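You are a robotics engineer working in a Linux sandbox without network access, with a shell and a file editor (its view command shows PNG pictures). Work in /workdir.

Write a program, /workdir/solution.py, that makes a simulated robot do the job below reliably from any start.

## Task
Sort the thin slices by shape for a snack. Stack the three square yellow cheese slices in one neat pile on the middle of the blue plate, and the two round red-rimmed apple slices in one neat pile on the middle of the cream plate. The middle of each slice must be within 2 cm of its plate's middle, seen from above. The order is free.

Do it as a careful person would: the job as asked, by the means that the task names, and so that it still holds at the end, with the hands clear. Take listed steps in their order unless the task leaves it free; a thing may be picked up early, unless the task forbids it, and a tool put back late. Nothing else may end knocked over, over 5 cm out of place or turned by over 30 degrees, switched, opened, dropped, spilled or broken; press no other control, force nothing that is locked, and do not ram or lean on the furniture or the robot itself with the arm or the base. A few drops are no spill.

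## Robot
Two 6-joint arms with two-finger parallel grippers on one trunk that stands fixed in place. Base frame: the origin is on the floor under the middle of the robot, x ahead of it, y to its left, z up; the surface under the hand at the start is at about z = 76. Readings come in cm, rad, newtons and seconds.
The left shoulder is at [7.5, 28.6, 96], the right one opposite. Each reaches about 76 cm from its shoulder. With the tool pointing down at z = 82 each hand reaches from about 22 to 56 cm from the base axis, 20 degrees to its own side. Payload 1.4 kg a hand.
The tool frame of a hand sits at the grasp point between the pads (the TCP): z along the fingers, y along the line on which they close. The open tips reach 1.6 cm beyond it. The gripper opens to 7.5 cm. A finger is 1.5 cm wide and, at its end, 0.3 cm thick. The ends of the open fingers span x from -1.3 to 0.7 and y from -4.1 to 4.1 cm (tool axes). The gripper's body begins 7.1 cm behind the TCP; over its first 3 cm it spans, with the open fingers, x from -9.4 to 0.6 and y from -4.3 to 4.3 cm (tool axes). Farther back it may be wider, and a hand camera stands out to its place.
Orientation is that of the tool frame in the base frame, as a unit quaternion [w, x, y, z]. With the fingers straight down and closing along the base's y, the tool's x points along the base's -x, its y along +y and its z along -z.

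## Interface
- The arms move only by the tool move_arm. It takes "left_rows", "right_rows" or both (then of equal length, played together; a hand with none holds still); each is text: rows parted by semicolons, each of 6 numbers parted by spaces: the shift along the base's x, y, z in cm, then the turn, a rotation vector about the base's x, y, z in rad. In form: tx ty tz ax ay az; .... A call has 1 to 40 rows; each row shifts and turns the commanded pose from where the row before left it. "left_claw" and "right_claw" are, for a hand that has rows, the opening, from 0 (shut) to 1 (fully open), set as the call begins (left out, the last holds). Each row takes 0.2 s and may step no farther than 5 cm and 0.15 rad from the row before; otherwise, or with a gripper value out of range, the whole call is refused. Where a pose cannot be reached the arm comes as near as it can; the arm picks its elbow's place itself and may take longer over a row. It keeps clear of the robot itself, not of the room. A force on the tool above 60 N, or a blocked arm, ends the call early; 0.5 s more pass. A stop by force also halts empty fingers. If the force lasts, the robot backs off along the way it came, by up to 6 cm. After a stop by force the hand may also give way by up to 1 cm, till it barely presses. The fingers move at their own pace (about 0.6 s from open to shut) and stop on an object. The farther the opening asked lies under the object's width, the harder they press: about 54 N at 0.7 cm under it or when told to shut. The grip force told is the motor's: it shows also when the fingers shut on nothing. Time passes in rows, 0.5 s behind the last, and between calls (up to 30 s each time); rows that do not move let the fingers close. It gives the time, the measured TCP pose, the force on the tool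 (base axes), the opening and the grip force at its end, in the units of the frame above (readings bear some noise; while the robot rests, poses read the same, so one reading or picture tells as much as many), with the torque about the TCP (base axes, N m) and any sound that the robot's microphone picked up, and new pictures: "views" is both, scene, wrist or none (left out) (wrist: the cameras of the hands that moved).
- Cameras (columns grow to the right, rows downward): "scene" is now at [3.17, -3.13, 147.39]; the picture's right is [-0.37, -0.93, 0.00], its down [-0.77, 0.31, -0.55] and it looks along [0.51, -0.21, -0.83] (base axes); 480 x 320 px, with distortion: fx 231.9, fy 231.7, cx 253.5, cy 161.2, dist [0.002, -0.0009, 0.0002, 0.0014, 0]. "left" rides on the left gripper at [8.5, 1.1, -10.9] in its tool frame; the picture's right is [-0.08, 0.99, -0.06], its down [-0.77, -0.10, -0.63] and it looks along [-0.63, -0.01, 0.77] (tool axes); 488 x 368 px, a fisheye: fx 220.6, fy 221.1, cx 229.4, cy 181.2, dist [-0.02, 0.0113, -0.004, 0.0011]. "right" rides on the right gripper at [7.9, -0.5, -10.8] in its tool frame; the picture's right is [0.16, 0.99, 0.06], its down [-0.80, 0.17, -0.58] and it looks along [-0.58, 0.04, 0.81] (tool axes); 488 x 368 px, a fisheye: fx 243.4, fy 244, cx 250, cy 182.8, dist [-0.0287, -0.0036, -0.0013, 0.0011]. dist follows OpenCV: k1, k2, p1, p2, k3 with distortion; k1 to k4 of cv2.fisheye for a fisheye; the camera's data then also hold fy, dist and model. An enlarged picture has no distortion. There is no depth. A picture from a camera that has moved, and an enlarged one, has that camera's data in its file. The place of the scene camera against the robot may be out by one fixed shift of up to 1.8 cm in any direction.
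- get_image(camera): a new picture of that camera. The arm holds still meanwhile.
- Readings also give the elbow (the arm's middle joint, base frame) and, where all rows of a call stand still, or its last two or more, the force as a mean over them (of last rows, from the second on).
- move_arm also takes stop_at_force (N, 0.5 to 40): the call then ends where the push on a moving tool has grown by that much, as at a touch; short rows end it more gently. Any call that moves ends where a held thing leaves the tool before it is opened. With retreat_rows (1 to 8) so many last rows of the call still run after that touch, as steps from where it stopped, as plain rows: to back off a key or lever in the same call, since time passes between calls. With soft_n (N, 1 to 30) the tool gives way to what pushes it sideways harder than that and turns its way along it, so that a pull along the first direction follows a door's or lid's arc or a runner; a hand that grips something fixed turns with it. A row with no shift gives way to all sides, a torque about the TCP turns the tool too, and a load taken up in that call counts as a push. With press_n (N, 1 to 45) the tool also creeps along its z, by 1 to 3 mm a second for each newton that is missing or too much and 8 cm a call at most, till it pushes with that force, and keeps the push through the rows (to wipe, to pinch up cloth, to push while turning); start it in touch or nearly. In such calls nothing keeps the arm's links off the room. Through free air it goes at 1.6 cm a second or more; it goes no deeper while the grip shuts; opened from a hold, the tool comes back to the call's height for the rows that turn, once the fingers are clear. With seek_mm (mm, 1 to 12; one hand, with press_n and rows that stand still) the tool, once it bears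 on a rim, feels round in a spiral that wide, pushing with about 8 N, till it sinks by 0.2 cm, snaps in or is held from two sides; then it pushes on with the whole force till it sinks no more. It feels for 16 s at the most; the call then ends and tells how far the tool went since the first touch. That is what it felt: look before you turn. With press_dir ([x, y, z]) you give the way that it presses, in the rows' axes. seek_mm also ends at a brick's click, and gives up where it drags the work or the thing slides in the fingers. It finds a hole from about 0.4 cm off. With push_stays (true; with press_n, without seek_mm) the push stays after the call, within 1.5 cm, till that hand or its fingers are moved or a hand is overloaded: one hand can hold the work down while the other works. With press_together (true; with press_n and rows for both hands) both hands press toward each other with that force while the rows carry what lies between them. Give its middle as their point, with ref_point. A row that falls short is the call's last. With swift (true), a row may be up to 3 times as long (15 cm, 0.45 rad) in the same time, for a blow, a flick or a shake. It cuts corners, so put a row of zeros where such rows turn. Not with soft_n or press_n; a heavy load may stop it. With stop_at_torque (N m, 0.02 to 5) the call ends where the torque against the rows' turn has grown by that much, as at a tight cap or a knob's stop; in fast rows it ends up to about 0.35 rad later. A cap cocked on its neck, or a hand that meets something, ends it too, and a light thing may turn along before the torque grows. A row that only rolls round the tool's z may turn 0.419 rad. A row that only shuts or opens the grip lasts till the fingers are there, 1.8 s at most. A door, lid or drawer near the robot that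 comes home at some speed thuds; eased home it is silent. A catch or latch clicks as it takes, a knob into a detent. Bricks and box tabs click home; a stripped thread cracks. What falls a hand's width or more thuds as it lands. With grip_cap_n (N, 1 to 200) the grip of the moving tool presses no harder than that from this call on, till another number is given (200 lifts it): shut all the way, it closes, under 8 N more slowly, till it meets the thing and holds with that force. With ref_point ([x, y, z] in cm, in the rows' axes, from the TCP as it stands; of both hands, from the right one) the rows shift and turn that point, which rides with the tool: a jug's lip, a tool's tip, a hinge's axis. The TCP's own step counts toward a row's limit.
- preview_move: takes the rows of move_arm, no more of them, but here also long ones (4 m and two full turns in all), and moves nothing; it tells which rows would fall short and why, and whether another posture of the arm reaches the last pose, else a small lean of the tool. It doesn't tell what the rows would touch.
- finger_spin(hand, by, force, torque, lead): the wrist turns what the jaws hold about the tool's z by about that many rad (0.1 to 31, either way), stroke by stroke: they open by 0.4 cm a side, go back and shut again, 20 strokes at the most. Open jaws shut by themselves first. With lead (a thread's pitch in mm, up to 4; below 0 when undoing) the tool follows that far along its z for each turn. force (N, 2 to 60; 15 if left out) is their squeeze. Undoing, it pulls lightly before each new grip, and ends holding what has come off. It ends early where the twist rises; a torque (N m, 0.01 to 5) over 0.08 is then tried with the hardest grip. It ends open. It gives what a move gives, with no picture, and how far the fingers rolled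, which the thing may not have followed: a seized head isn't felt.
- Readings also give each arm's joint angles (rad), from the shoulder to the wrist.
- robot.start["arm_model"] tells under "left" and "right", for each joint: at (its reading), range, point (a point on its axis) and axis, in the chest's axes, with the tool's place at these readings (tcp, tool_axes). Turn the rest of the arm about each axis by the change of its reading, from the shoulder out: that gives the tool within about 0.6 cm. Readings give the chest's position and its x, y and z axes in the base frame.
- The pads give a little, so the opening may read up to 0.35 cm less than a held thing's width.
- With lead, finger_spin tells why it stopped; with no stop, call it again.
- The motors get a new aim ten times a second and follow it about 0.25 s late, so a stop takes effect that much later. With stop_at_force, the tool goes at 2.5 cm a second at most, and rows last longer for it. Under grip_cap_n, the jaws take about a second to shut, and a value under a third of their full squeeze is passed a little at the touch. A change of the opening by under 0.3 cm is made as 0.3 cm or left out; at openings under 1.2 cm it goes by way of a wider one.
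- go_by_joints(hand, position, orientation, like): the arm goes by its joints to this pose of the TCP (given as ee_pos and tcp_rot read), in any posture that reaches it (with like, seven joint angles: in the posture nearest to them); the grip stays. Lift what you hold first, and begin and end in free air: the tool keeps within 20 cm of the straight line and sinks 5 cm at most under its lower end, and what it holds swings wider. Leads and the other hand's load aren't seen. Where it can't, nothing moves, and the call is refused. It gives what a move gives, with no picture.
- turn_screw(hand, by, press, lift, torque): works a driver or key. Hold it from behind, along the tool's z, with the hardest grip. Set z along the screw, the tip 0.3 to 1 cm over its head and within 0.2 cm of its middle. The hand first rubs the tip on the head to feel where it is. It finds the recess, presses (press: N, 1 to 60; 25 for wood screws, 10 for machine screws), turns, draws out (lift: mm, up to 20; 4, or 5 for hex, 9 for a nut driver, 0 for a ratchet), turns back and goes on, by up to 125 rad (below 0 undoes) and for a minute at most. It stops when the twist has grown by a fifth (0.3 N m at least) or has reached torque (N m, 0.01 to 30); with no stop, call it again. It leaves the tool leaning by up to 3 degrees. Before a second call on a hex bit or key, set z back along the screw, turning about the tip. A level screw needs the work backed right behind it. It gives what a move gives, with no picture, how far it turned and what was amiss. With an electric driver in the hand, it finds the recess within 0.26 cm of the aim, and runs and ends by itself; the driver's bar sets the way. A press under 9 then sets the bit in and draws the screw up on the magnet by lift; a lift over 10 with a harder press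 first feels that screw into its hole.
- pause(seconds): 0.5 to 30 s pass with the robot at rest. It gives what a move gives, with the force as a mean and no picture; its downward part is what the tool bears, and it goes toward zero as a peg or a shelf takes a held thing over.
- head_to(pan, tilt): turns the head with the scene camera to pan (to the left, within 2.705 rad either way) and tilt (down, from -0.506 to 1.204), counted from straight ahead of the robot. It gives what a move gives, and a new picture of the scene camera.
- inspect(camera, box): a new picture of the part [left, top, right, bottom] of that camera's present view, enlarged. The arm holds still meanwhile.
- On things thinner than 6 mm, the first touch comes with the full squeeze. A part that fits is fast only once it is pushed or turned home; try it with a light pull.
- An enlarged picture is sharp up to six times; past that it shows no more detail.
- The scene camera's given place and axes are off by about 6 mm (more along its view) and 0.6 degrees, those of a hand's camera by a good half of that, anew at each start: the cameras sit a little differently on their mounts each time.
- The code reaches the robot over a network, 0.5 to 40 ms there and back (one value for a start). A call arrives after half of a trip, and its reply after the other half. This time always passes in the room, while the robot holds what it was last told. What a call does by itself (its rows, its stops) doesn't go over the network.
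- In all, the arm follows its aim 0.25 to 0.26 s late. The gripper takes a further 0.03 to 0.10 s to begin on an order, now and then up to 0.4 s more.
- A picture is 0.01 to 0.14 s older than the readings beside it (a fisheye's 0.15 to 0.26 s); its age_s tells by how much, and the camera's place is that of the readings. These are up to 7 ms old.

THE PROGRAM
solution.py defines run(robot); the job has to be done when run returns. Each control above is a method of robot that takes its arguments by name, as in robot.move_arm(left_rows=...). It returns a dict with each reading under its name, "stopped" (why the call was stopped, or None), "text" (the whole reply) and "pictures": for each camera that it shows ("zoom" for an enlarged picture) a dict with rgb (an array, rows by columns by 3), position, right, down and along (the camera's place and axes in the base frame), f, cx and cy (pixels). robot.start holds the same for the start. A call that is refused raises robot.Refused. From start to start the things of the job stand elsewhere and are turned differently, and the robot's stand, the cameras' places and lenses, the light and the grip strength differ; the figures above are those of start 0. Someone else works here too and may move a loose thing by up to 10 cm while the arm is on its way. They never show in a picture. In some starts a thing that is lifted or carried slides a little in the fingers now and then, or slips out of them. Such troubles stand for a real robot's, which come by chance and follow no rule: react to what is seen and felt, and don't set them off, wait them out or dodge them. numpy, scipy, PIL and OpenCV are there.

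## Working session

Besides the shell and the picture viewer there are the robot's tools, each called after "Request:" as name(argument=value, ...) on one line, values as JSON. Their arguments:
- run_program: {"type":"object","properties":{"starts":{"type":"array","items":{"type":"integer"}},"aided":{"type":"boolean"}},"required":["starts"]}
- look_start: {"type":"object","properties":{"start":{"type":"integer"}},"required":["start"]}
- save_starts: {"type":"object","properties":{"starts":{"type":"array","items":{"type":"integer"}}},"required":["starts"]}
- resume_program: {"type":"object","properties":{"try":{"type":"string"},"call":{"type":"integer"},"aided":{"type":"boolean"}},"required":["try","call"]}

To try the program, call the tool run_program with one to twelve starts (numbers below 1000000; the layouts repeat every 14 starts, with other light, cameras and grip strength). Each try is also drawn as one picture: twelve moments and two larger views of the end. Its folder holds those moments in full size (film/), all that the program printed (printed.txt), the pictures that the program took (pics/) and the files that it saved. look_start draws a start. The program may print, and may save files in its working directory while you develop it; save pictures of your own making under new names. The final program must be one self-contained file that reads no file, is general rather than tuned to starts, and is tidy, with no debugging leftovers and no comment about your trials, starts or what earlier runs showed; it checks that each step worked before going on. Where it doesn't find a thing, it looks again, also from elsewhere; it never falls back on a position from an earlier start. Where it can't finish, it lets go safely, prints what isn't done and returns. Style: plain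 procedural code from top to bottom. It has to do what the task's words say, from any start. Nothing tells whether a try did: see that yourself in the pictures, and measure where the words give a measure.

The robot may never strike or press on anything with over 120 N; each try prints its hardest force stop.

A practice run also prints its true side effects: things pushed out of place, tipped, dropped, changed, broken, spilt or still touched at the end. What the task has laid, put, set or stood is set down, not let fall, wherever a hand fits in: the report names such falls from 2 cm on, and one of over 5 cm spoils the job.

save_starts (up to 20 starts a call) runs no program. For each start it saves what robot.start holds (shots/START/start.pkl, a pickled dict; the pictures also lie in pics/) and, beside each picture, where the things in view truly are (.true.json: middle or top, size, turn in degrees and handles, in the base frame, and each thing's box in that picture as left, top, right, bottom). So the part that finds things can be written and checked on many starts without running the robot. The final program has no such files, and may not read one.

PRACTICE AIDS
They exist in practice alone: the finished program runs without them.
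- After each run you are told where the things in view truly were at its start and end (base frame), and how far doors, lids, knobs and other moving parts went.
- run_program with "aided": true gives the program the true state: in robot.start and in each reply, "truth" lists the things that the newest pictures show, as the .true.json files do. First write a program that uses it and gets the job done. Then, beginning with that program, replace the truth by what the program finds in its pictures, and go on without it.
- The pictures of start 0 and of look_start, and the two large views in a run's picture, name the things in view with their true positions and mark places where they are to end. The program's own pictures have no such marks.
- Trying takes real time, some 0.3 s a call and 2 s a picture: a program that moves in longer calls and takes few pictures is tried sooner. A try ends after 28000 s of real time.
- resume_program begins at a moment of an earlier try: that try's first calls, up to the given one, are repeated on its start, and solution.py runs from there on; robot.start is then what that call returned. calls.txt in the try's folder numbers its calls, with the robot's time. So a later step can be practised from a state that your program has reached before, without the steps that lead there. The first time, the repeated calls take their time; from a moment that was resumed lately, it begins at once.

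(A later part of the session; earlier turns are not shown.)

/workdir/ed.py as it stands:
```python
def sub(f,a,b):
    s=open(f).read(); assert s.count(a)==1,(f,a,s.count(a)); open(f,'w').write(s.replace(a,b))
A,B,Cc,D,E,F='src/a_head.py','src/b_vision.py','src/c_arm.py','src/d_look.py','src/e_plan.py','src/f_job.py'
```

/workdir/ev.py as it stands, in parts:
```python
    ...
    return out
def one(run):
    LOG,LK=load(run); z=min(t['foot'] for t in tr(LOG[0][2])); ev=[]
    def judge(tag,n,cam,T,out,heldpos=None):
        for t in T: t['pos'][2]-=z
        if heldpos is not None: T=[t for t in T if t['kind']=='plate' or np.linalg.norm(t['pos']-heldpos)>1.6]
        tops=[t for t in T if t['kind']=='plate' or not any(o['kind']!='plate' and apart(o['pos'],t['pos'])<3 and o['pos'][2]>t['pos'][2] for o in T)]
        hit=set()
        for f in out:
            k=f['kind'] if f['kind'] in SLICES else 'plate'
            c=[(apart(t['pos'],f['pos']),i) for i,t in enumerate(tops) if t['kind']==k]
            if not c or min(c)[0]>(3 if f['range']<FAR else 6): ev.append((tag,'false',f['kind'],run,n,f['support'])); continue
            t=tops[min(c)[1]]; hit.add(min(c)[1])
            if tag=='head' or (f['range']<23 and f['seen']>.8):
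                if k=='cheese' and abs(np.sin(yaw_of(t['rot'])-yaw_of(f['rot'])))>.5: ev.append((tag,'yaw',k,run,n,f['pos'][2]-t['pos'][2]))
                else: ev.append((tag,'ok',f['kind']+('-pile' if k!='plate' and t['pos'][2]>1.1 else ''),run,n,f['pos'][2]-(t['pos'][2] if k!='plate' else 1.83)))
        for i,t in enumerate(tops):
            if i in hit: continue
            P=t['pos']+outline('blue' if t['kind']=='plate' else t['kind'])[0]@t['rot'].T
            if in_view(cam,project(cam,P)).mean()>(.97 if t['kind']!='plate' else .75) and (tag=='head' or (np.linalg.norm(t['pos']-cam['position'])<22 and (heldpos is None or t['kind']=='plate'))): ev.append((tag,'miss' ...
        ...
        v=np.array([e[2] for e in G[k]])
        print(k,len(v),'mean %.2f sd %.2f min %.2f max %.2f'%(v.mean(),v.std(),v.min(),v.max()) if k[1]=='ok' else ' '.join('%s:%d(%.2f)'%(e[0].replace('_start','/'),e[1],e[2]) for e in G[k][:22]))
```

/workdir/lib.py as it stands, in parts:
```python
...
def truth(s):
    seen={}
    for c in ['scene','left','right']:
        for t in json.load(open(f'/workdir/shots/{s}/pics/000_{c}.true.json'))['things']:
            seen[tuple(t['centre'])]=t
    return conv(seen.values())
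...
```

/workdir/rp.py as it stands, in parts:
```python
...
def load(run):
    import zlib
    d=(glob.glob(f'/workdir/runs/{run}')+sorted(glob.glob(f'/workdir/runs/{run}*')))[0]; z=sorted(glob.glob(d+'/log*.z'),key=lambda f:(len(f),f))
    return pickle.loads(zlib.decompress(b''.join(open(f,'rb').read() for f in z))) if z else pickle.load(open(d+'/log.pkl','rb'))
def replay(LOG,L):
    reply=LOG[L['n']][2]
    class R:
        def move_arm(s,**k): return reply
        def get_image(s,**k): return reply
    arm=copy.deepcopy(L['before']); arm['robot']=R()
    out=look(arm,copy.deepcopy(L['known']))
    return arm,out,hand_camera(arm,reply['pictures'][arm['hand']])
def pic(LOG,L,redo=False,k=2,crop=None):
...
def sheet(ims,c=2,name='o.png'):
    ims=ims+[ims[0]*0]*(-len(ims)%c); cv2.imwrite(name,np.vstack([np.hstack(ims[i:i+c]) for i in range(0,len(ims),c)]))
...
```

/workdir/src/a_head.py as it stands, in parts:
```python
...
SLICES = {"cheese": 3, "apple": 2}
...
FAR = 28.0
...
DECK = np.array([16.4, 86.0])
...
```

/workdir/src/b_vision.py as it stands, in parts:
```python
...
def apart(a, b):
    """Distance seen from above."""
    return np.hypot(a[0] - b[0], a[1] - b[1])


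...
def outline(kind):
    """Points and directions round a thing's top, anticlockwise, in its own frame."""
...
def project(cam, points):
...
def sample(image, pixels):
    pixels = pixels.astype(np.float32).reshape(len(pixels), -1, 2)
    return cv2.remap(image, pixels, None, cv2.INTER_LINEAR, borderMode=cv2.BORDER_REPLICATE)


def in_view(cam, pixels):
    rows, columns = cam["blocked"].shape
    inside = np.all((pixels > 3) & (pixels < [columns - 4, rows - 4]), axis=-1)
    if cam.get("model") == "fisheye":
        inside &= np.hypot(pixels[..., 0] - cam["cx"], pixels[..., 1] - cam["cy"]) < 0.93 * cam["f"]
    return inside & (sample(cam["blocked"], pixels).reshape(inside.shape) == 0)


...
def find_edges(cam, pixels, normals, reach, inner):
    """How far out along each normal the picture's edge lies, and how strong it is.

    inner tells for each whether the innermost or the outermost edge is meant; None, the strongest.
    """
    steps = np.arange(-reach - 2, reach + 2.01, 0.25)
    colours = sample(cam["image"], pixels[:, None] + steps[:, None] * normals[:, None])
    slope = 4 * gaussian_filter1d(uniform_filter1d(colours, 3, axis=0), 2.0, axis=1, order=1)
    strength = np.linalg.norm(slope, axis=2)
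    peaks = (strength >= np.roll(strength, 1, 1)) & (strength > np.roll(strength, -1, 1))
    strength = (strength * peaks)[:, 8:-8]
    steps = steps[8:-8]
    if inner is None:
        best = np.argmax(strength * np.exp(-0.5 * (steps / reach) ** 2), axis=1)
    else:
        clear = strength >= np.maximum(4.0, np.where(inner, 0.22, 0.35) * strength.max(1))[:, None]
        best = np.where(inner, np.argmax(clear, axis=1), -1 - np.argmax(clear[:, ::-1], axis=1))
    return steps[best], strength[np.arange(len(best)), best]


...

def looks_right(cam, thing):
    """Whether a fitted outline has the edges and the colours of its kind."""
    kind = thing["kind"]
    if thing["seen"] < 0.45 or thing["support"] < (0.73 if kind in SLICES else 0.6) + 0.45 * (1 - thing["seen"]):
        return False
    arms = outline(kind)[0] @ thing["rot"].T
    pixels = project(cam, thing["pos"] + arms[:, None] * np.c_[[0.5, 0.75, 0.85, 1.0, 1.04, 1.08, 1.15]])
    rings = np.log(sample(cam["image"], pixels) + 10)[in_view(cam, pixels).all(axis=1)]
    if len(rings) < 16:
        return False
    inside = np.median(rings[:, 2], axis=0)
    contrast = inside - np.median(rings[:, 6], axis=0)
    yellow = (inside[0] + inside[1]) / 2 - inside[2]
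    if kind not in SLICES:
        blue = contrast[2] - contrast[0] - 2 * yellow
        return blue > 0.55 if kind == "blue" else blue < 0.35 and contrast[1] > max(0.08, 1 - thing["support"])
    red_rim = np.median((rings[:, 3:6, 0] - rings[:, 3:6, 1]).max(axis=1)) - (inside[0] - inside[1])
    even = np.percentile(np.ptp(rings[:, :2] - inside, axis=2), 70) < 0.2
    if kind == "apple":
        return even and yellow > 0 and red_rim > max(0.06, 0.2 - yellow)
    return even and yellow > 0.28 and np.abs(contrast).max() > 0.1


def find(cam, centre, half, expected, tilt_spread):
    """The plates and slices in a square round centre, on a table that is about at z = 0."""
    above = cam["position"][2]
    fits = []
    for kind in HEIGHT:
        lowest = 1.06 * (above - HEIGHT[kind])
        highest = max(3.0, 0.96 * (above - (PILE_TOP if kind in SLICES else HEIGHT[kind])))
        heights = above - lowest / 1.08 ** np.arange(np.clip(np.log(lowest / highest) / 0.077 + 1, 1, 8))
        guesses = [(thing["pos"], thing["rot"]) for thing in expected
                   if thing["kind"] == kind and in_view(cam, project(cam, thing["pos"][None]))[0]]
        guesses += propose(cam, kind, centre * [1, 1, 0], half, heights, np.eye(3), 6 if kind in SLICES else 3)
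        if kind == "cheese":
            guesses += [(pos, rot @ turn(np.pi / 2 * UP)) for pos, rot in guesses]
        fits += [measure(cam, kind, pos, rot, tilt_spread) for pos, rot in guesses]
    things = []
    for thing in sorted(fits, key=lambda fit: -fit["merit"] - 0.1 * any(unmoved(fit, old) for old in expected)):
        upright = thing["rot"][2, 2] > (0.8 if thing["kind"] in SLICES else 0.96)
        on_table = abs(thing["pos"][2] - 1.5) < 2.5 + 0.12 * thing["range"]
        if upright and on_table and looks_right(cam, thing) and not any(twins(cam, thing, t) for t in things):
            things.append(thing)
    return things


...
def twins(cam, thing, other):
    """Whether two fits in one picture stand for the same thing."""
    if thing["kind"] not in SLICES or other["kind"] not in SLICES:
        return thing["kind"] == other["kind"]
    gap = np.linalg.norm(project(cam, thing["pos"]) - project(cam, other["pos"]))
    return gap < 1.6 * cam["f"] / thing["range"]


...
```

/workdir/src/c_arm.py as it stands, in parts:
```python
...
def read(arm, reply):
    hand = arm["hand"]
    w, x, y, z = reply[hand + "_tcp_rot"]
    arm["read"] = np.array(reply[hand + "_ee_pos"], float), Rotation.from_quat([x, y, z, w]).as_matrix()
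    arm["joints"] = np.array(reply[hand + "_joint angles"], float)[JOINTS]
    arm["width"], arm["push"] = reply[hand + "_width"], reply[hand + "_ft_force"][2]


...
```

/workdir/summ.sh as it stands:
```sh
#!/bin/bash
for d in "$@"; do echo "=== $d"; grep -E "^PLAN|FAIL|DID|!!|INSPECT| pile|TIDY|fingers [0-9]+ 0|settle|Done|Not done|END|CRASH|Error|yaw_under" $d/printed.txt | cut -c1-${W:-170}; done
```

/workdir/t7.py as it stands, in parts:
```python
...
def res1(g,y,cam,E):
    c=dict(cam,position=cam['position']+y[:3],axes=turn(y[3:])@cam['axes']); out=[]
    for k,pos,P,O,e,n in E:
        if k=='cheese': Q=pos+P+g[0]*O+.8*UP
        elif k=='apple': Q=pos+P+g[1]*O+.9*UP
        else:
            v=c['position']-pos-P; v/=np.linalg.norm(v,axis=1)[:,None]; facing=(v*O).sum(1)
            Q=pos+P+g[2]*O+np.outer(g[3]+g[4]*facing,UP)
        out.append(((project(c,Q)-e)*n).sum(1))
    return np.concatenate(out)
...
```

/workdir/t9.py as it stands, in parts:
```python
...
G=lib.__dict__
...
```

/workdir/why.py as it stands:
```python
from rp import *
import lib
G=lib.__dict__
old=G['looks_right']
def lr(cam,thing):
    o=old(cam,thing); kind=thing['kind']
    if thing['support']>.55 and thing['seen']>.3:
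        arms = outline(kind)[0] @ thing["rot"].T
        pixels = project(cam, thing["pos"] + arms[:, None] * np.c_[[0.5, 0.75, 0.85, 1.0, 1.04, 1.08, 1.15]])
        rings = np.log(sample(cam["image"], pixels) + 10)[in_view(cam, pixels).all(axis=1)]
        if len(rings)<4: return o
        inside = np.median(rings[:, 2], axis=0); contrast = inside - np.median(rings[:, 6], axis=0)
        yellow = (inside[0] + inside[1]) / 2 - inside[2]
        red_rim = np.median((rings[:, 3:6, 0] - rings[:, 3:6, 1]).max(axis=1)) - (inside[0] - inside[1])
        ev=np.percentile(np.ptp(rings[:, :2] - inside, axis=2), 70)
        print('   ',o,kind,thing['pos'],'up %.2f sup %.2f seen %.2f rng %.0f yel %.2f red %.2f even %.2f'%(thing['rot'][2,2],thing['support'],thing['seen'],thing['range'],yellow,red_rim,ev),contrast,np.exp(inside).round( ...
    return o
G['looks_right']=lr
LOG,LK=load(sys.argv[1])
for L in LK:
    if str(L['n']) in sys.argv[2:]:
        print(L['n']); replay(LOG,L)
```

```bash
cd /workdir && time OMP_NUM_THREADS=1 python3 ev.py 016 018 | tee ev_base.txt
python3 - <<'E'
from ed import *
sub(B,'''    strength = (strength * peaks)[:, 8:-8]
    steps = steps[8:-8]
''','''    strength, slope, steps = (strength * peaks)[:, 8:-8], slope[:, 8:-8], steps[8:-8]
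''')
sub(B,'''        clear = strength >= np.maximum(4.0, np.where(inner, 0.22, 0.35) * strength.max(1))[:, None]
''','''        clear = strength >= np.maximum(4.0, np.where(inner, 0.22, 0.35) * strength.max(1))[:, None]
        strongest = slope[np.arange(len(slope)), strength.argmax(1)]
        clear &= inner[:, None] | (np.sum(slope * strongest[:, None], axis=2) > 0)
''')
E
time OMP_NUM_THREADS=1 python3 ev.py 016 018
```

```text
('hand', 'false', 'apple') 1 018/9:312(0.91)
('hand', 'false', 'cheese') 18 016/7:231(0.92) 016/7:262(0.84) 018/11:161(0.77) 018/13:99(0.97) 018/13:102(1.00) 018/8:43(0.98) 018/8:43(0.91) 018/8:51(0.96) 018/8:51(0.78) 018/8:51(0.77) 018/8:56(0.89) 018/8:56(0.97) 018/8:56(0.86) 018/8:59(0.88) 018/8:59(0.93) 018/8:59(0.95) 018/9:33(0.86) 018/9:78(0.88)
('hand', 'false', 'cream') 2 016/4:99(0.78) 018/12:193(0.70)
('hand', 'miss', 'plate') 1 016/4:229(2.20)
('hand', 'ok', 'apple') 120 mean -0.02 sd 0.14 min -1.18 max 0.26
('hand', 'ok', 'apple-pile') 20 mean -0.09 sd 0.05 min -0.20 max 0.03
('hand', 'ok', 'blue') 55 mean 0.00 sd 0.04 min -0.09 max 0.09
('hand', 'ok', 'cheese') 184 mean 0.00 sd 0.07 min -0.31 max 0.25
('hand', 'ok', 'cheese-pile') 32 mean 0.19 sd 0.19 min -0.05 max 0.72
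('hand', 'ok', 'cream') 47 mean -0.02 sd 0.03 min -0.10 max 0.03
('hand', 'yaw', 'cheese') 2 018/11:280(-0.07) 018/11:294(0.11)
('head', 'miss', 'cheese') 6 018/11:285(2.90) 018/11:287(2.90) 018/11:289(2.90) 018/11:291(2.90) 018/9:337(2.10) 018/9:343(2.10)
('head', 'ok', 'apple') 61 mean -0.00 sd 0.00 min -0.00 max 0.00
('head', 'ok', 'apple-pile') 67 mean -0.06 sd 0.44 min -1.40 max 0.60
('head', 'ok', 'blue') 85 mean 0.00 sd 0.00 min 0.00 max 0.00
('head', 'ok', 'cheese') 137 mean 0.00 sd 0.00 min -0.00 max 0.00
('head', 'ok', 'cheese-pile') 49 mean -0.03 sd 0.64 min -0.90 max 0.70
('head', 'ok', 'cream') 87 mean 0.00 sd 0.00 min 0.00 max 0.00
('head', 'yaw', 'cheese') 13 016/4:244(-0.10) 016/4:246(-0.10) 016/4:250(-0.10) 016/7:111(0.70) 018/12:62(0.00) 018/12:104(0.00) 018/6:4(0.00) 018/6:19(0.00) 018/6:66(0.00) 018/6:105(0.00) 018/6:147(0.00) 018/6:190(0.00) 018/6:232(0.00)
('held', 'ok', 'apple') 81 mean 0.00 sd 0.00 min 0.00 max 0.00
('held', 'ok', 'cheese') 117 mean 0.00 sd 0.00 min 0.00 max 0.00
('hand', 'false', 'apple') 1 018/9:312(0.91)
('hand', 'false', 'cheese') 15 016/7:231(0.92) 018/11:134(0.78) 018/11:161(0.78) 018/13:99(0.97) 018/13:102(1.00) 018/8:43(0.92) 018/8:43(0.89) 018/8:51(0.89) 018/8:56(0.85) 018/8:56(0.89) 018/8:56(0.83) 018/8:59(0.88) 018/8:59(0.93) 018/8:59(0.91) 018/9:78(0.84)
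('hand', 'false', 'cream') 2 016/4:99(0.78) 018/12:193(0.70)
('hand', 'miss', 'plate') 1 016/4:229(2.20)
('hand', 'ok', 'apple') 119 mean -0.01 sd 0.17 min -1.71 max 0.26
('hand', 'ok', 'apple-pile') 20 mean -0.08 sd 0.05 min -0.20 max 0.03
('hand', 'ok', 'blue') 57 mean 0.00 sd 0.04 min -0.09 max 0.09
('hand', 'ok', 'cheese') 184 mean -0.01 sd 0.09 min -0.65 max 0.25
('hand', 'ok', 'cheese-pile') 32 mean 0.19 sd 0.19 min -0.05 max 0.72
('hand', 'ok', 'cream') 47 mean -0.02 sd 0.03 min -0.10 max 0.03
('hand', 'yaw', 'cheese') 2 018/11:280(-0.07) 018/11:294(0.11)
('head', 'miss', 'cheese') 6 018/11:285(2.90) 018/11:287(2.90) 018/11:289(2.90) 018/11:291(2.90) 018/9:337(2.10) 018/9:343(2.10)
('head', 'ok', 'apple') 61 mean -0.00 sd 0.00 min -0.00 max 0.00
('head', 'ok', 'apple-pile') 67 mean -0.06 sd 0.44 min -1.40 max 0.60
('head', 'ok', 'blue') 85 mean 0.00 sd 0.00 min 0.00 max 0.00
('head', 'ok', 'cheese') 138 mean 0.00 sd 0.00 min -0.00 max 0.00
('head', 'ok', 'cheese-pile') 49 mean -0.03 sd 0.64 min -0.90 max 0.70
('head', 'ok', 'cream') 87 mean 0.00 sd 0.00 min 0.00 max 0.00
('head', 'yaw', 'cheese') 12 016/4:244(-0.10) 016/4:246(-0.10) 016/4:250(-0.10) 016/7:111(0.70) 018/12:104(0.00) 018/6:4(0.00) 018/6:19(0.00) 018/6:66(0.00) 018/6:105(0.00) 018/6:147(0.00) 018/6:190(0.00) 018/6:232(0.00)
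('held', 'ok', 'apple') 81 mean 0.00 sd 0.00 min 0.00 max 0.00
('held', 'ok', 'cheese') 117 mean 0.00 sd 0.00 min 0.00 max 0.00
real	3m11.888s
user	5m49.848s
sys	0m0.835s

real	3m20.194s
user	6m5.668s
sys	0m0.747s
```

```bash
cd /workdir && cat > /tmp/v.py <<'E'
import sys; sys.path.insert(0,'/workdir')
from rp import *
ims=[]
for a in sys.argv[1:]:
    run,ns=a.split(':'); LOG,LK=load(run.replace('/','_start'))
    for L in LK:
        if str(L['n']) in ns.split(','):
            ims.append(cv2.resize(pic(LOG,L,True,2),None,fx=.66,fy=.66,interpolation=cv2.INTER_AREA))
            arm,out,cam=replay(LOG,L); print(run,L['n'],[(t['kind'],t['pos'].round(1).tolist(),round(t['range'])) for t in out if t['fresh']])
sheet(ims,3)
E
python3 /tmp/v.py 018/9:163,173,312,78 018/8:43,59 018/13:99 016/4:99 018/12:193
```

```text
018/9 78 [('apple', [28.6, 17.0, 0.9], 20), ('cheese', [32.9, 28.0, 0.8], 29), ('cheese', [15.7, 22.0, -0.3], 26)]
018/9 163 [('cheese', [24.7, 2.7, 0.8], 15)]
018/9 173 [('cheese', [24.3, 3.5, 0.8], 14)]
018/9 312 [('apple', [55.1, -5.9, 2.0], 27)]
018/8 43 [('apple', [26.6, 12.5, 1.0], 21), ('blue', [49.4, 13.8, 1.8], 33), ('cheese', [29.7, 3.1, 0.9], 18), ('cheese', [48.1, 12.9, 2.0], 32), ('cheese', [16.4, 7.6, 0.5], 21), ('cheese', [16.8, 12.8, 0.9], 23)]
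018/8 59 [('cheese', [28.5, 2.3, 0.8], 10), ('cheese', [17.8, 11.4, 1.0], 13), ('cheese', [17.9, 8.8, 1.0], 12), ('cheese', [17.9, 13.9, 1.3], 15)]
018/13 99 [('apple', [25.5, 8.6, 0.9], 16), ('cheese', [46.3, 4.0, 2.0], 29), ('cheese', [33.1, 8.6, 0.8], 21)]
016/4 99 [('apple', [25.7, 15.6, 0.9], 16), ('cream', [21.7, 35.0, 1.8], 30)]
018/12 193 [('cheese', [57.9, 2.6, 2.0], 18), ('blue', [58.1, 3.9, 1.8], 18), ('cream', [46.7, 23.8, 1.8], 35)]
```

View /workdir/o.png

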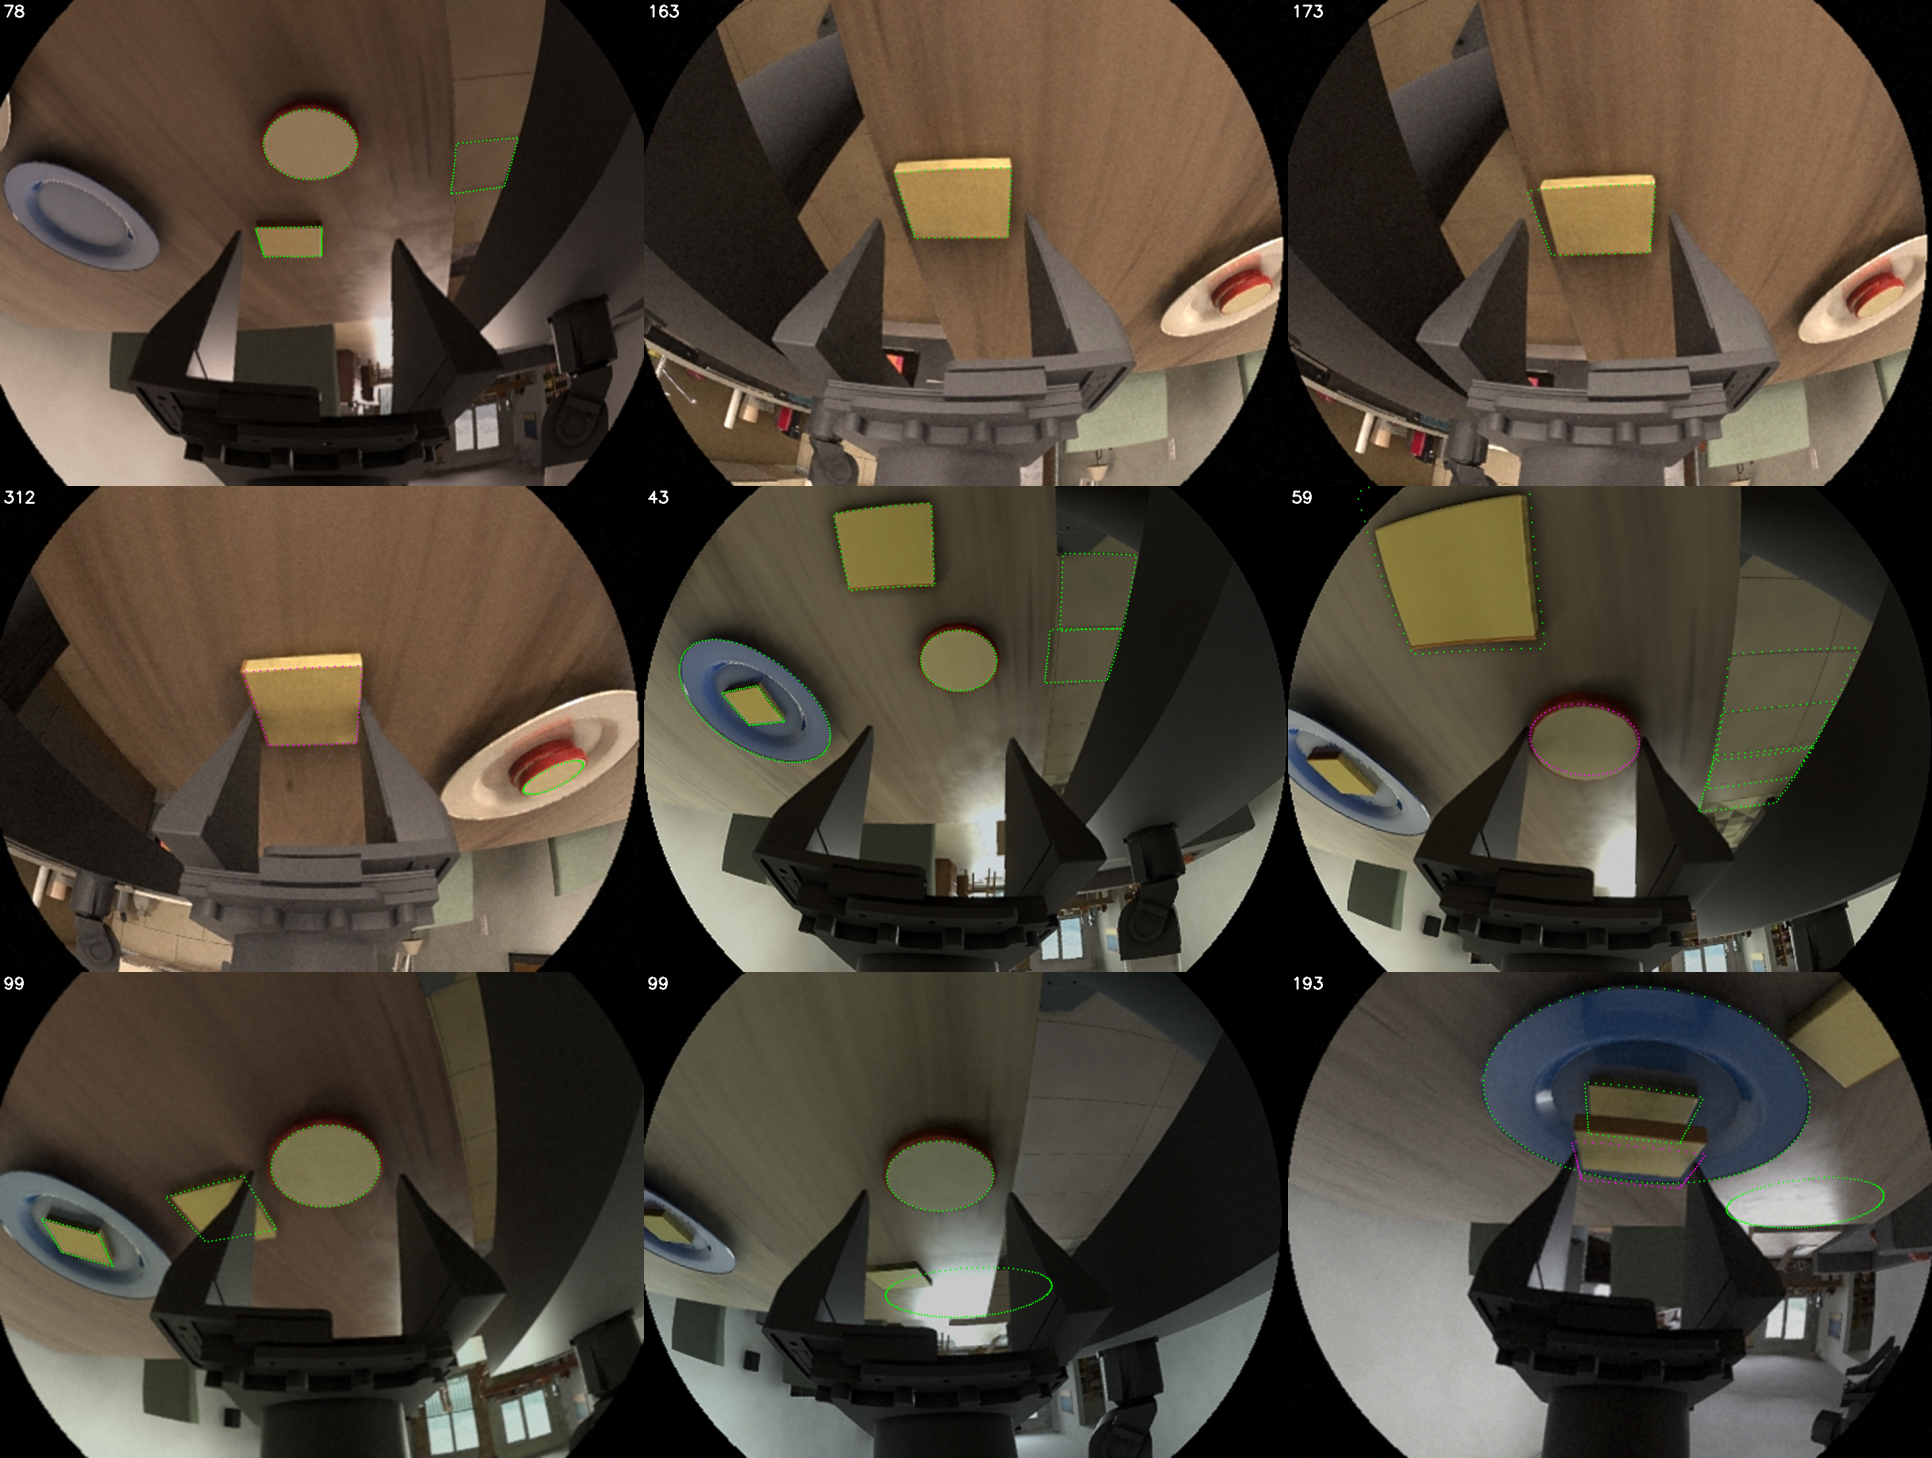

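```bash
cd /workdir && python3 - <<'E'
from ed import *
sub(B,'''def looks_right(cam, thing):
    """Whether a fitted outline has the edges and the colours of its kind."""
    kind = thing["kind"]
    if thing["seen"] < 0.45 or thing["support"] < (0.73 if kind in SLICES else 0.6) + 0.45 * (1 - thing["seen"]):
        return False
''','''def looks_right(cam, thing, expected=()):
    """Whether a fitted outline has the edges and the colours of its kind.

    Glare hides a plate's colour in a flat view, so a plate that is expected is known by its place.
    """
    kind = thing["kind"]
    if thing["seen"] < 0.45 or thing["support"] < (0.73 if kind in SLICES else 0.6) + 0.45 * (1 - thing["seen"]):
        return False
    for old in expected:
        if kind not in SLICES and old["kind"] not in SLICES:
            gap = apart(thing["pos"], old["pos"])
            if gap < 5 or (gap > 14 and old["kind"] == kind):
                return gap < 5 and old["kind"] == kind
''')
sub(B,'''        on_table = abs(thing["pos"][2] - 1.5) < 2.5 + 0.12 * thing["range"]
        if upright and on_table and looks_right(cam, thing) and not any(twins(cam, thing, t) for t in things):
            things.append(thing)
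''','''        on_table = abs(thing["pos"][2] - 1.5) < 2.5 + 0.12 * thing["range"] and thing["pos"][0] > DECK[0] + 2.5
        new = not any(twins(cam, thing, other) for other in things)
        if upright and on_table and new and looks_right(cam, thing, expected):
            things.append(thing)
''')
E
sed -i 's/def lr(cam,thing):/def lr(cam,thing,e=()):/; s/o=old(cam,thing);/o=old(cam,thing,e);/' why.py
python3 - <<'E'
from lib import *
xs=[]
for s in range(74):
    T=truth(s); xs.append((min(t['pos'][0] for t in T),s))
print(sorted(xs)[:10])
E
./summ.sh runs/018_start12 runs/018_start6; grep -nE -A1 "look (1[89][0-9]|20[0-9]) " runs/018_start12/printed.txt | cut -c1-330
```

```text
[(np.float64(20.1), 6), (np.float64(20.1), 20), (np.float64(20.1), 34), (np.float64(20.1), 48), (np.float64(20.1), 62), (np.float64(22.9), 10), (np.float64(22.9), 24), (np.float64(22.9), 38), (np.float64(22.9), 52), (np.float64(22.9), 66)]
=== runs/018_start12
PLAN 1.6s ('right', 'ap(42.1,4.2,0.90 y0 t0 s1.00 v1.0 r84)', 'cost 1.3 hd 37 pitch 20 puthd 30', None)
PLAN 0.5s ('right', 'ap(42.3,5.6,0.94 y0 t0 s1.00 v1.0 r21)', 'cost 1.2 hd 45 pitch 20 puthd 30', None)
FAIL pick 12
PLAN 2.2s ('right', 'ap(42.5,-3.0,0.90 y0 t0 s1.00 v1.0 r85)', 'cost 1.0 hd 23 pitch 15 puthd 15', None)
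PLAN 0.6s ('right', 'ap(42.8,-1.9,0.70 y0 t0 s1.00 v1.0 r21)', 'cost 1.1 hd 30 pitch 15 puthd 30', None)
 fingers 35 0.0 -> 6.06 6.3
   settle 43 6 True [-0.01  0.05  0.    0.13 -0.18  0.01] [-0.5, 1.3, 1.9, -1.0, 0.0, -1.8]
 TIDY True apple [ 0.22 -0.12  1.36] yaw 0
PLAN 1.6s ('right', 'ap(34.1,-16.0,0.90 y0 t0 s1.00 v1.0 r77)', 'cost 1.3 hd 39 pitch 10 puthd 30', None)
PLAN 0.5s ('right', 'ap(34.3,-15.4,1.04 y0 t0 s1.00 v1.0 r21)', 'cost 1.4 hd 45 pitch 15 puthd 30', None)
 fingers 76 0.0 -> 6.03 2.9
   settle 88 6 True [-0.18 -0.03 -0.12  0.06  0.41 -0.32] [1.8, 2.3, 3.6, 3.2, 3.7, 4.4]
 TIDY True apple [ 0.37 -0.05  2.23] yaw 0
PLAN 0.9s ('left', 'ch(31.2,-5.7,0.80 y121 t0 s0.94 v1.0 r75)', 'cost 2.5 hd -59 pitch 30 puthd -30', None)
PLAN 0.3s ('left', 'ch(31.6,-7.0,0.73 y32 t0 s1.00 v1.0 r20)', 'cost 2.5 hd -58 pitch 30 puthd -30', None)
 fingers 120 0.0 -> 5.74 2.9
   !! 125 move_arm stopped in row 14 (left hand): the held thing left the tool; the commanded pose is now the measured one time_s: 204.3 | left joints allow a turn about 
FAIL carry 125
FAIL put 125
PLAN 0.9s ('left', 'ch(46.5,20.2,0.80 y24 t0 s1.00 v1.0 r85)', 'cost 2.6 hd 24 pitch 30 puthd -30', None)
PLAN 0.3s ('left', 'ch(47.3,20.2,0.69 y25 t0 s0.95 v1.0 r19)', 'cost 2.5 hd 25 pitch 30 puthd -30', None)
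 fingers 148 0.0 -> 5.16 2.9
   settle 156 6 True [-0.11  0.07 -0.09  0.05  0.1   0.03] [1.9, 1.9, 1.7, -0.9, -0.9, -0.2]
 TIDY True cheese [ 0.09 -0.16  1.51] yaw 150
PLAN 0.7s ('right', 'ch(39.2,-27.6,0.80 y103 t0 s0.94 v1.0 r83)', 'cost 5.3 hd 13 pitch 35 puthd 60', None)
PLAN 0.3s ('right', 'ch(39.6,-27.7,0.79 y103 t0 s1.00 v1.0 r18)', 'cost 5.4 hd 13 pitch 35 puthd 60', None)
 fingers 187 0.0 -> 5.74 3.0
 yaw_under 330.0 -> -30.9
   settle 195 5 True [ 0.1  -0.01  0.04 -0.04 -0.29  0.08] [1.9, -0.5, -0.1, -1.6, 1.1]
   settle 201 7 True [-0.17 -0.05 -0.37 -0.18  0.24  0.12] [1.6, 2.1, 1.7, 2.3, 1.3, 1.8, 2.1]
 TIDY True cheese [-0.22 -0.56  2.68] yaw 149
PLAN 0.4s ('left', 'ch(45.1,-1.1,0.80 y41 t0 s0.92 v1.0 r81)', 'cost 8.2 hd 41 pitch 30 puthd -31', None)
PLAN 0.3s ('left', 'ch(45.6,-1.9,0.90 y41 t0 s1.00 v1.0 r19)', 'cost 6.1 hd 41 pitch 30 puthd -31', None)
 fingers 232 0.0 -> 5.14 4.1
 yaw_under 149.1 -> 149.8
 TIDY True cheese [0.11 0.17 3.08] yaw 149
Done: 3 cheese slices are piled on the blue plate.
Done: 2 apple slices are piled on the cream plate.
END calls 256 time 412.2
=== runs/018_start6
PLAN 2.5s ('right', 'ap(28.2,3.9,0.90 y0 t0 s1.00 v1.0 r73)', 'cost 0.9 hd 60 pitch 10 puthd 45', None)
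PLAN 0.5s ('right', 'ap(26.8,5.6,0.90 y0 t0 s1.00 v1.0 r21)', 'cost 1.0 hd 75 pitch 10 puthd 45', None)
FAIL pick 13
PLAN 2.5s ('right', 'ap(30.6,-5.7,0.90 y0 t0 s0.97 v1.0 r74)', 'cost 0.9 hd 60 pitch 10 puthd 45', None)
PLAN 0.6s ('right', 'ap(29.5,-4.3,0.93 y0 t0 s1.00 v1.0 r21)', 'cost 0.8 hd 60 pitch 5 puthd 45', None)
 fingers 37 0.0 -> 6.08 3.5
   settle 45 7 True [-0.13  0.01 -0.17  0.02  0.18  0.11] [1.0, 0.4, -0.8, -1.4, -1.9, -0.7, -0.7]
 TIDY True apple [ 0.1  -0.09  1.41] yaw 165
PLAN 1.6s ('left', 'ch(31.4,14.1,0.80 y2 t0 s1.00 v1.0 r75)', 'cost 1.4 hd 2 pitch 10 puthd -0', None)
PLAN 0.3s ('left', 'ch(31.0,15.0,0.82 y2 t0 s1.00 v1.0 r21)', 'cost 1.5 hd 2 pitch 10 puthd 0', None)
 fingers 82 0.0 -> 5.18 3.6
 TIDY True cheese [-0.09 -0.08  1.35] yaw 179
PLAN 1.3s ('right', 'ap(28.4,-15.0,0.90 y0 t0 s1.00 v1.0 r74)', 'cost 1.4 hd 60 pitch 5 puthd 45', None)
PLAN 0.6s ('right', 'ap(27.3,-13.8,0.98 y0 t0 s1.00 v1.0 r21)', 'cost 1.3 hd 60 pitch 5 puthd 45', None)
 fingers 121 0.0 -> 6.05 4.1
   settle 128 6 True [ 0.02 -0.06 -0.1  -0.01  0.12  0.09] [1.5, 0.0, -1.2, -1.5, -1.9, -0.6]
 TIDY True apple [0.05 0.28 2.32] yaw 165
PLAN 0.5s ('right', 'ch(36.6,-25.1,0.80 y59 t0 s1.00 v1.0 r80)', 'cost 4.5 hd -31 pitch 0 puthd 15', array([34. ,  0. ,  0.8]))
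PLAN 0.3s ('right', 'ch(36.3,-24.6,0.86 y54 t0 s1.00 v1.0 r21)', 'cost 4.4 hd 54 pitch 0 puthd 60', array([34. ,  0. ,  0.8]))
PLAN 0.3s ('right', 'ch(35.4,-24.4,0.86 y53 t0 s1.00 v1.0 r21)', 'cost 4.5 hd 53 pitch 0 puthd 60', array([34. ,  0. ,  0.8]))
 fingers 167 0.0 -> 5.15 7.6
PLAN 0.3s ('left', 'ch(35.5,-1.4,0.80 y65 t0 s1.00 v1.0 r76)', 'cost 1.9 hd -25 pitch 10 puthd -90', None)
PLAN 0.1s ('left', 'ch(35.1,-0.6,0.70 y65 t0 s1.00 v1.0 r20)', 'cost 1.9 hd -25 pitch 10 puthd -90', None)
 fingers 206 0.0 -> 5.76 4.3
 yaw_under 0.0 -> -1.5
 TIDY True cheese [0.11 0.14 2.42] yaw 178
PLAN 0.2s ('right', 'ch(21.4,-8.5,0.80 y87 t0 s0.91 v1.0 r77)', 'cost 6.1 hd -3 pitch -20 puthd -15', array([34. ,  0. ,  0.8]))
PLAN 0.2s ('right', 'ch(19.6,-7.1,0.80 y170 t0 s1.00 v1.0 r21)', 'cost 6.3 hd -10 pitch -20 puthd -15', array([34. ,  0. ,  0.8]))
 fingers 247 0.0 -> 5.18 3.1
   settle 255 7 True [ 0.08  0.03  0.13  0.06 -0.18 -0.11] [1.4, 0.6, 0.5, 1.2, -1.9, -1.5, -1.5]
PLAN 0.1s ('left', 'ch(34.8,-1.0,0.80 y171 t0 s1.00 v1.0 r75)', 'cost 1.1 hd -9 pitch 15 puthd -1', None)
PLAN 0.1s ('left', 'ch(34.4,-0.1,0.85 y170 t0 s1.00 v1.0 r20)', 'cost 1.1 hd -10 pitch 15 puthd -1', None)
 fingers 293 0.0 -> 5.15 4.8
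 yaw_under -1.5 -> -1.6
   settle 301 5 True [-0.04 -0.06  0.08  0.01 -0.05  0.23] [0.5, 0.3, -1.6, -1.5, -2.6]
 TIDY True cheese [-0.07  0.07  3.15] yaw 178
Done: 3 cheese slices are piled on the blue plate.
Done: 2 apple slices are piled on the cream plate.
END calls 320 time 480.1
93: look 182 295s r tip [ 39.37 -27.86   1.67] hd 13 pt 34 off -76.52 skew [1.04 2.74] w 7.50 0.1N 
94-       ch(39.6,-27.8,0.76 y103 t0 s1.00 v1.0 r15) ch(45.6,-0.7,0.80 y41 t0 s0.91 v1.0 r37) cr(55.7,-20.5,1.83 y0 t0 s0.97 v0.6 r31) ap(57.9,-20.3,2.00 y0 t0 s0.89 v1.0 r33)
95: look 185 299s r tip [ 39.38 -27.83   0.11] hd 13 pt 35 off -76.46 skew [0.95 2.77] w 7.50 0.0N 
96-       ch(39.7,-27.8,0.77 y103 t0 s1.00 v1.0 r15) ch(45.5,-0.8,0.80 y42 t0 s0.91 v1.0 r37) cr(56.2,-20.7,1.83 y0 t0 s0.95 v0.6 r32) ap(58.8,-20.0,2.00 y0 t0 s0.78 v1.0 r33)
--
98: look 188 303s r tip [ 39.41 -27.78   0.11] hd 13 pt 35 off -76.46 skew [0.94 2.79] w 5.74 3.2N ('held', array([0.08, 0.  , 1.28]), array([ 0.02, -0.07]))
99-       ch(45.4,-0.9,0.80 y41 t0 s0.91 v1.0 r37)
100: look 193 315s r tip [57.66  2.17  4.52] hd 59 pt 33 off -76.70 skew [-1.5   3.31] w 5.73 4.2N ('held', array([0.08, 0.  , 1.28]), array([1.83, 0.98]))
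101-       ch(57.9,2.6,2.00 y149 t0 s1.00 v0.5 r18) bl(58.1,3.9,1.83 y0 t0 s0.86 v0.8 r18) cr(46.7,23.8,1.83 y0 t0 s0.70 v0.8 r35)
--
104: look 200 326s r tip [57.83  3.67  2.61] hd 59 pt 34 off -76.73 skew [-1.94  3.29] w 5.73 4.3N ('held', array([0.08, 0.  , 1.28]), array([ 0.59, -0.05]))
105-       bl(58.2,3.9,1.83 y0 t0 s0.96 v0.9 r15)
```

```bash
cd /workdir && python3 - <<'E'
from ed import *
sub(B,''' * thing["range"] and thing["pos"][0] > DECK[0] + 2.5''',''' * thing["range"]''')
s=open('ev.py').read()
s=s.replace("""            if not c or min(c)[0]>""","""            if k=='cheese':
                arms=outline(k)[0]@f['rot0'].T; px=project(cam if tag=='hand' else f['cam'],f['pos0']+arms[:,None]*np.c_[[.85,1.15]]) if 0 else f['px']
                rg=np.log(sample(cam['image'],px)+10); st=np.where(in_view(cam,px).all(1),np.abs(rg[:,0]-rg[:,1]).max(1),9)
                ev.append(('stat','ok' if c and min(c)[0]<(3 if f['range']<FAR else 6) else 'bad',tag,run,n,np.percentile(st.reshape(2,-1).max(0),30)))
                if ev[-1][1]=='ok' and ev[-1][5]<.2: ev.append(('stat','low',*ev[-1][2:]))
            if not c or min(c)[0]>""").replace("arms=outline(k)[0]@f['rot0'].T; px=project(cam if tag=='hand' else f['cam'],f['pos0']+arms[:,None]*np.c_[[.85,1.15]]) if 0 else f['px']","px=f['px']")
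s=s.replace("def one(run):","""_m=lib.measure
def _m2(cam,kind,*a):
    f=_m(cam,kind,*a); f['px']=project(cam,f['pos']+(outline(kind)[0]@f['rot'].T)[:,None]*np.c_[[.85,1.15]]); return f
lib.measure=_m2
def one(run):""")
open('ev2.py','w').write(s)
E
time OMP_NUM_THREADS=1 python3 ev2.py 016 018
```

```text
('hand', 'false', 'apple') 1 018/9:312(0.91)
('hand', 'false', 'cheese') 16 016/7:231(0.92) 018/11:134(0.78) 018/11:161(0.78) 018/13:99(0.97) 018/13:102(1.00) 018/8:43(0.92) 018/8:43(0.89) 018/8:51(0.89) 018/8:56(0.85) 018/8:56(0.89) 018/8:56(0.83) 018/8:59(0.88) 018/8:59(0.93) 018/8:59(0.91) 018/9:33(0.89) 018/9:78(0.88)
('hand', 'miss', 'plate') 1 016/4:229(2.20)
('hand', 'ok', 'apple') 119 mean -0.01 sd 0.17 min -1.71 max 0.26
('hand', 'ok', 'apple-pile') 20 mean -0.09 sd 0.05 min -0.20 max 0.03
('hand', 'ok', 'blue') 57 mean 0.00 sd 0.04 min -0.09 max 0.09
('hand', 'ok', 'cheese') 184 mean -0.01 sd 0.09 min -0.65 max 0.25
('hand', 'ok', 'cheese-pile') 32 mean 0.19 sd 0.19 min -0.05 max 0.72
('hand', 'ok', 'cream') 47 mean -0.03 sd 0.03 min -0.10 max 0.03
('hand', 'yaw', 'cheese') 2 018/11:280(-0.07) 018/11:294(0.11)
('head', 'miss', 'cheese') 6 018/11:285(2.90) 018/11:287(2.90) 018/11:289(2.90) 018/11:291(2.90) 018/9:337(2.10) 018/9:343(2.10)
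('head', 'ok', 'apple') 61 mean -0.00 sd 0.00 min -0.00 max 0.00
('head', 'ok', 'apple-pile') 67 mean -0.06 sd 0.44 min -1.40 max 0.60
('head', 'ok', 'blue') 85 mean 0.00 sd 0.00 min 0.00 max 0.00
('head', 'ok', 'cheese') 138 mean 0.00 sd 0.00 min -0.00 max 0.00
('head', 'ok', 'cheese-pile') 49 mean -0.03 sd 0.64 min -0.90 max 0.70
('head', 'ok', 'cream') 87 mean 0.00 sd 0.00 min 0.00 max 0.00
('head', 'yaw', 'cheese') 12 016/4:244(-0.10) 016/4:246(-0.10) 016/4:250(-0.10) 016/7:111(0.70) 018/12:104(0.00) 018/6:4(0.00) 018/6:19(0.00) 018/6:66(0.00) 018/6:105(0.00) 018/6:147(0.00) 018/6:190(0.00) 018/6:232(0.00)
('held', 'ok', 'apple') 81 mean 0.00 sd 0.00 min 0.00 max 0.00
('held', 'ok', 'cheese') 117 mean 0.00 sd 0.00 min 0.00 max 0.00
('stat', 'bad', 'hand') 16 016/7:231(0.05) 018/11:134(0.16) 018/11:161(0.31) 018/13:99(9.00) 018/13:102(1.54) 018/8:43(0.50) 018/8:43(0.06) 018/8:51(0.09) 018/8:56(0.14) 018/8:56(0.08) 018/8:56(1.02) 018/8:59(0.09) 018/8:59(0.08) 018/8:59(0.56) 018/9:33(0.07) 018/9:78(0.08)
('stat', 'low', 'hand') 3 016/3:116(0.17) 018/11:131(0.18) 018/12:121(0.16)
('stat', 'ok', 'hand') 412 mean 2.28 sd 3.13 min 0.16 max 9.00
('stat', 'ok', 'head') 199 mean 0.90 sd 0.20 min 0.53 max 1.34
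real	3m22.240s
user	6m7.556s
sys	0m0.577s
```

```bash
cd /workdir && python3 - <<'E'
from ed import *
sub(B,'''    rings = np.log(sample(cam["image"], pixels) + 10)[in_view(cam, pixels).all(axis=1)]
    if len(rings) < 16:
        return False
''','''    colours, shown = np.log(sample(cam["image"], pixels) + 10), in_view(cam, pixels).all(axis=1)
    rings = colours[shown]
    if len(rings) < 16:
        return False
''')
sub(B,'''    return even and yellow > 0.28 and np.abs(contrast).max() > 0.1
''','''    either_side = (shown * np.abs(colours[:, 2] - colours[:, 6]).max(axis=1)).reshape(2, -1).max(axis=0)
    return even and yellow > 0.28 and np.mean(either_side > 0.14) > 0.7 * np.mean(either_side > 0)
''')
s=open('ev.py').read()
s=s.replace("""        print(k,len(v),""","""        if k[1]=='ok' and k[0]=='hand': print('     out',' '.join('%s:%d(%.2f)'%(e[0].replace('_start','/'),e[1],e[2]) for e in G[k] if abs(e[2])>.35))
        print(k,len(v),""")
open('ev.py','w').write(s)
E
time OMP_NUM_THREADS=1 python3 ev.py 016 018
```

```text
('hand', 'false', 'apple') 1 018/9:312(0.91)
('hand', 'false', 'cheese') 10 016/7:117(0.76) 016/7:231(0.73) 016/7:262(0.85) 018/11:134(0.78) 018/11:161(0.73) 018/13:99(0.97) 018/13:102(1.00) 018/8:43(0.92) 018/8:56(0.85) 018/8:59(0.91)
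('hand', 'miss', 'plate') 1 016/4:229(2.20)
     out 018/8:56(-0.69)
('hand', 'ok', 'apple') 120 mean -0.01 sd 0.08 min -0.69 max 0.17
     out 
('hand', 'ok', 'apple-pile') 20 mean -0.09 sd 0.05 min -0.20 max 0.03
     out 
('hand', 'ok', 'blue') 57 mean 0.00 sd 0.04 min -0.09 max 0.09
     out 018/9:168(-0.65)
('hand', 'ok', 'cheese') 184 mean -0.01 sd 0.09 min -0.65 max 0.25
     out 018/12:214(0.59) 018/13:171(0.71) 018/9:332(0.72)
('hand', 'ok', 'cheese-pile') 32 mean 0.19 sd 0.19 min -0.05 max 0.72
     out 
('hand', 'ok', 'cream') 47 mean -0.03 sd 0.03 min -0.10 max 0.03
('hand', 'yaw', 'cheese') 2 018/11:280(-0.07) 018/11:294(0.11)
('head', 'miss', 'cheese') 6 018/11:285(2.90) 018/11:287(2.90) 018/11:289(2.90) 018/11:291(2.90) 018/9:337(2.10) 018/9:343(2.10)
('head', 'ok', 'apple') 61 mean -0.00 sd 0.00 min -0.00 max 0.00
('head', 'ok', 'apple-pile') 67 mean -0.06 sd 0.44 min -1.40 max 0.60
('head', 'ok', 'blue') 85 mean 0.00 sd 0.00 min 0.00 max 0.00
('head', 'ok', 'cheese') 138 mean 0.00 sd 0.00 min -0.00 max 0.00
('head', 'ok', 'cheese-pile') 49 mean -0.03 sd 0.64 min -0.90 max 0.70
('head', 'ok', 'cream') 87 mean 0.00 sd 0.00 min 0.00 max 0.00
('head', 'yaw', 'cheese') 12 016/4:244(-0.10) 016/4:246(-0.10) 016/4:250(-0.10) 016/7:111(0.70) 018/12:104(0.00) 018/6:4(0.00) 018/6:19(0.00) 018/6:66(0.00) 018/6:105(0.00) 018/6:147(0.00) 018/6:190(0.00) 018/6:232(0.00)
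('held', 'ok', 'apple') 81 mean 0.00 sd 0.00 min 0.00 max 0.00
('held', 'ok', 'cheese') 117 mean 0.00 sd 0.00 min 0.00 max 0.00
real	3m28.890s
user	6m17.151s
sys	0m0.694s
```

```bash
cd /workdir && cat > moved.py <<'E'
from rp import *
for run in sys.argv[1:]:
  for d in sorted(glob.glob('runs/'+run+'*')):
    LOG,LK=load(d[5:]); last={}; print('==',d)
    for i,(n,k,o) in enumerate(LOG):
        for t in o.get('truth',[]):
            if 'plate' not in t['name']: continue
            c=np.array(t['centre'][:2]); key=min(last,key=lambda q:np.linalg.norm(last[q][1]-c),default=None)
            if key is None or np.linalg.norm(last[key][1]-c)>12: key=len(last); last[key]=(i,c)
            if np.linalg.norm(last[key][1]-c)>.12: print('  plate',key,last[key],'->',i,c)
            last[key]=(i,c)
E
python3 moved.py 016 018
```

```text
== runs/016_start3
  plate 0 (51, array([50.8, 14.9])) -> 52 [58.8 14.8]
== runs/016_start4
== runs/016_start5
== runs/016_start7
== runs/018_start11
== runs/018_start12
== runs/018_start13
== runs/018_start6
  plate 0 (94, array([48.3,  9.3])) -> 95 [48.3 10. ]
== runs/018_start8
== runs/018_start9
```

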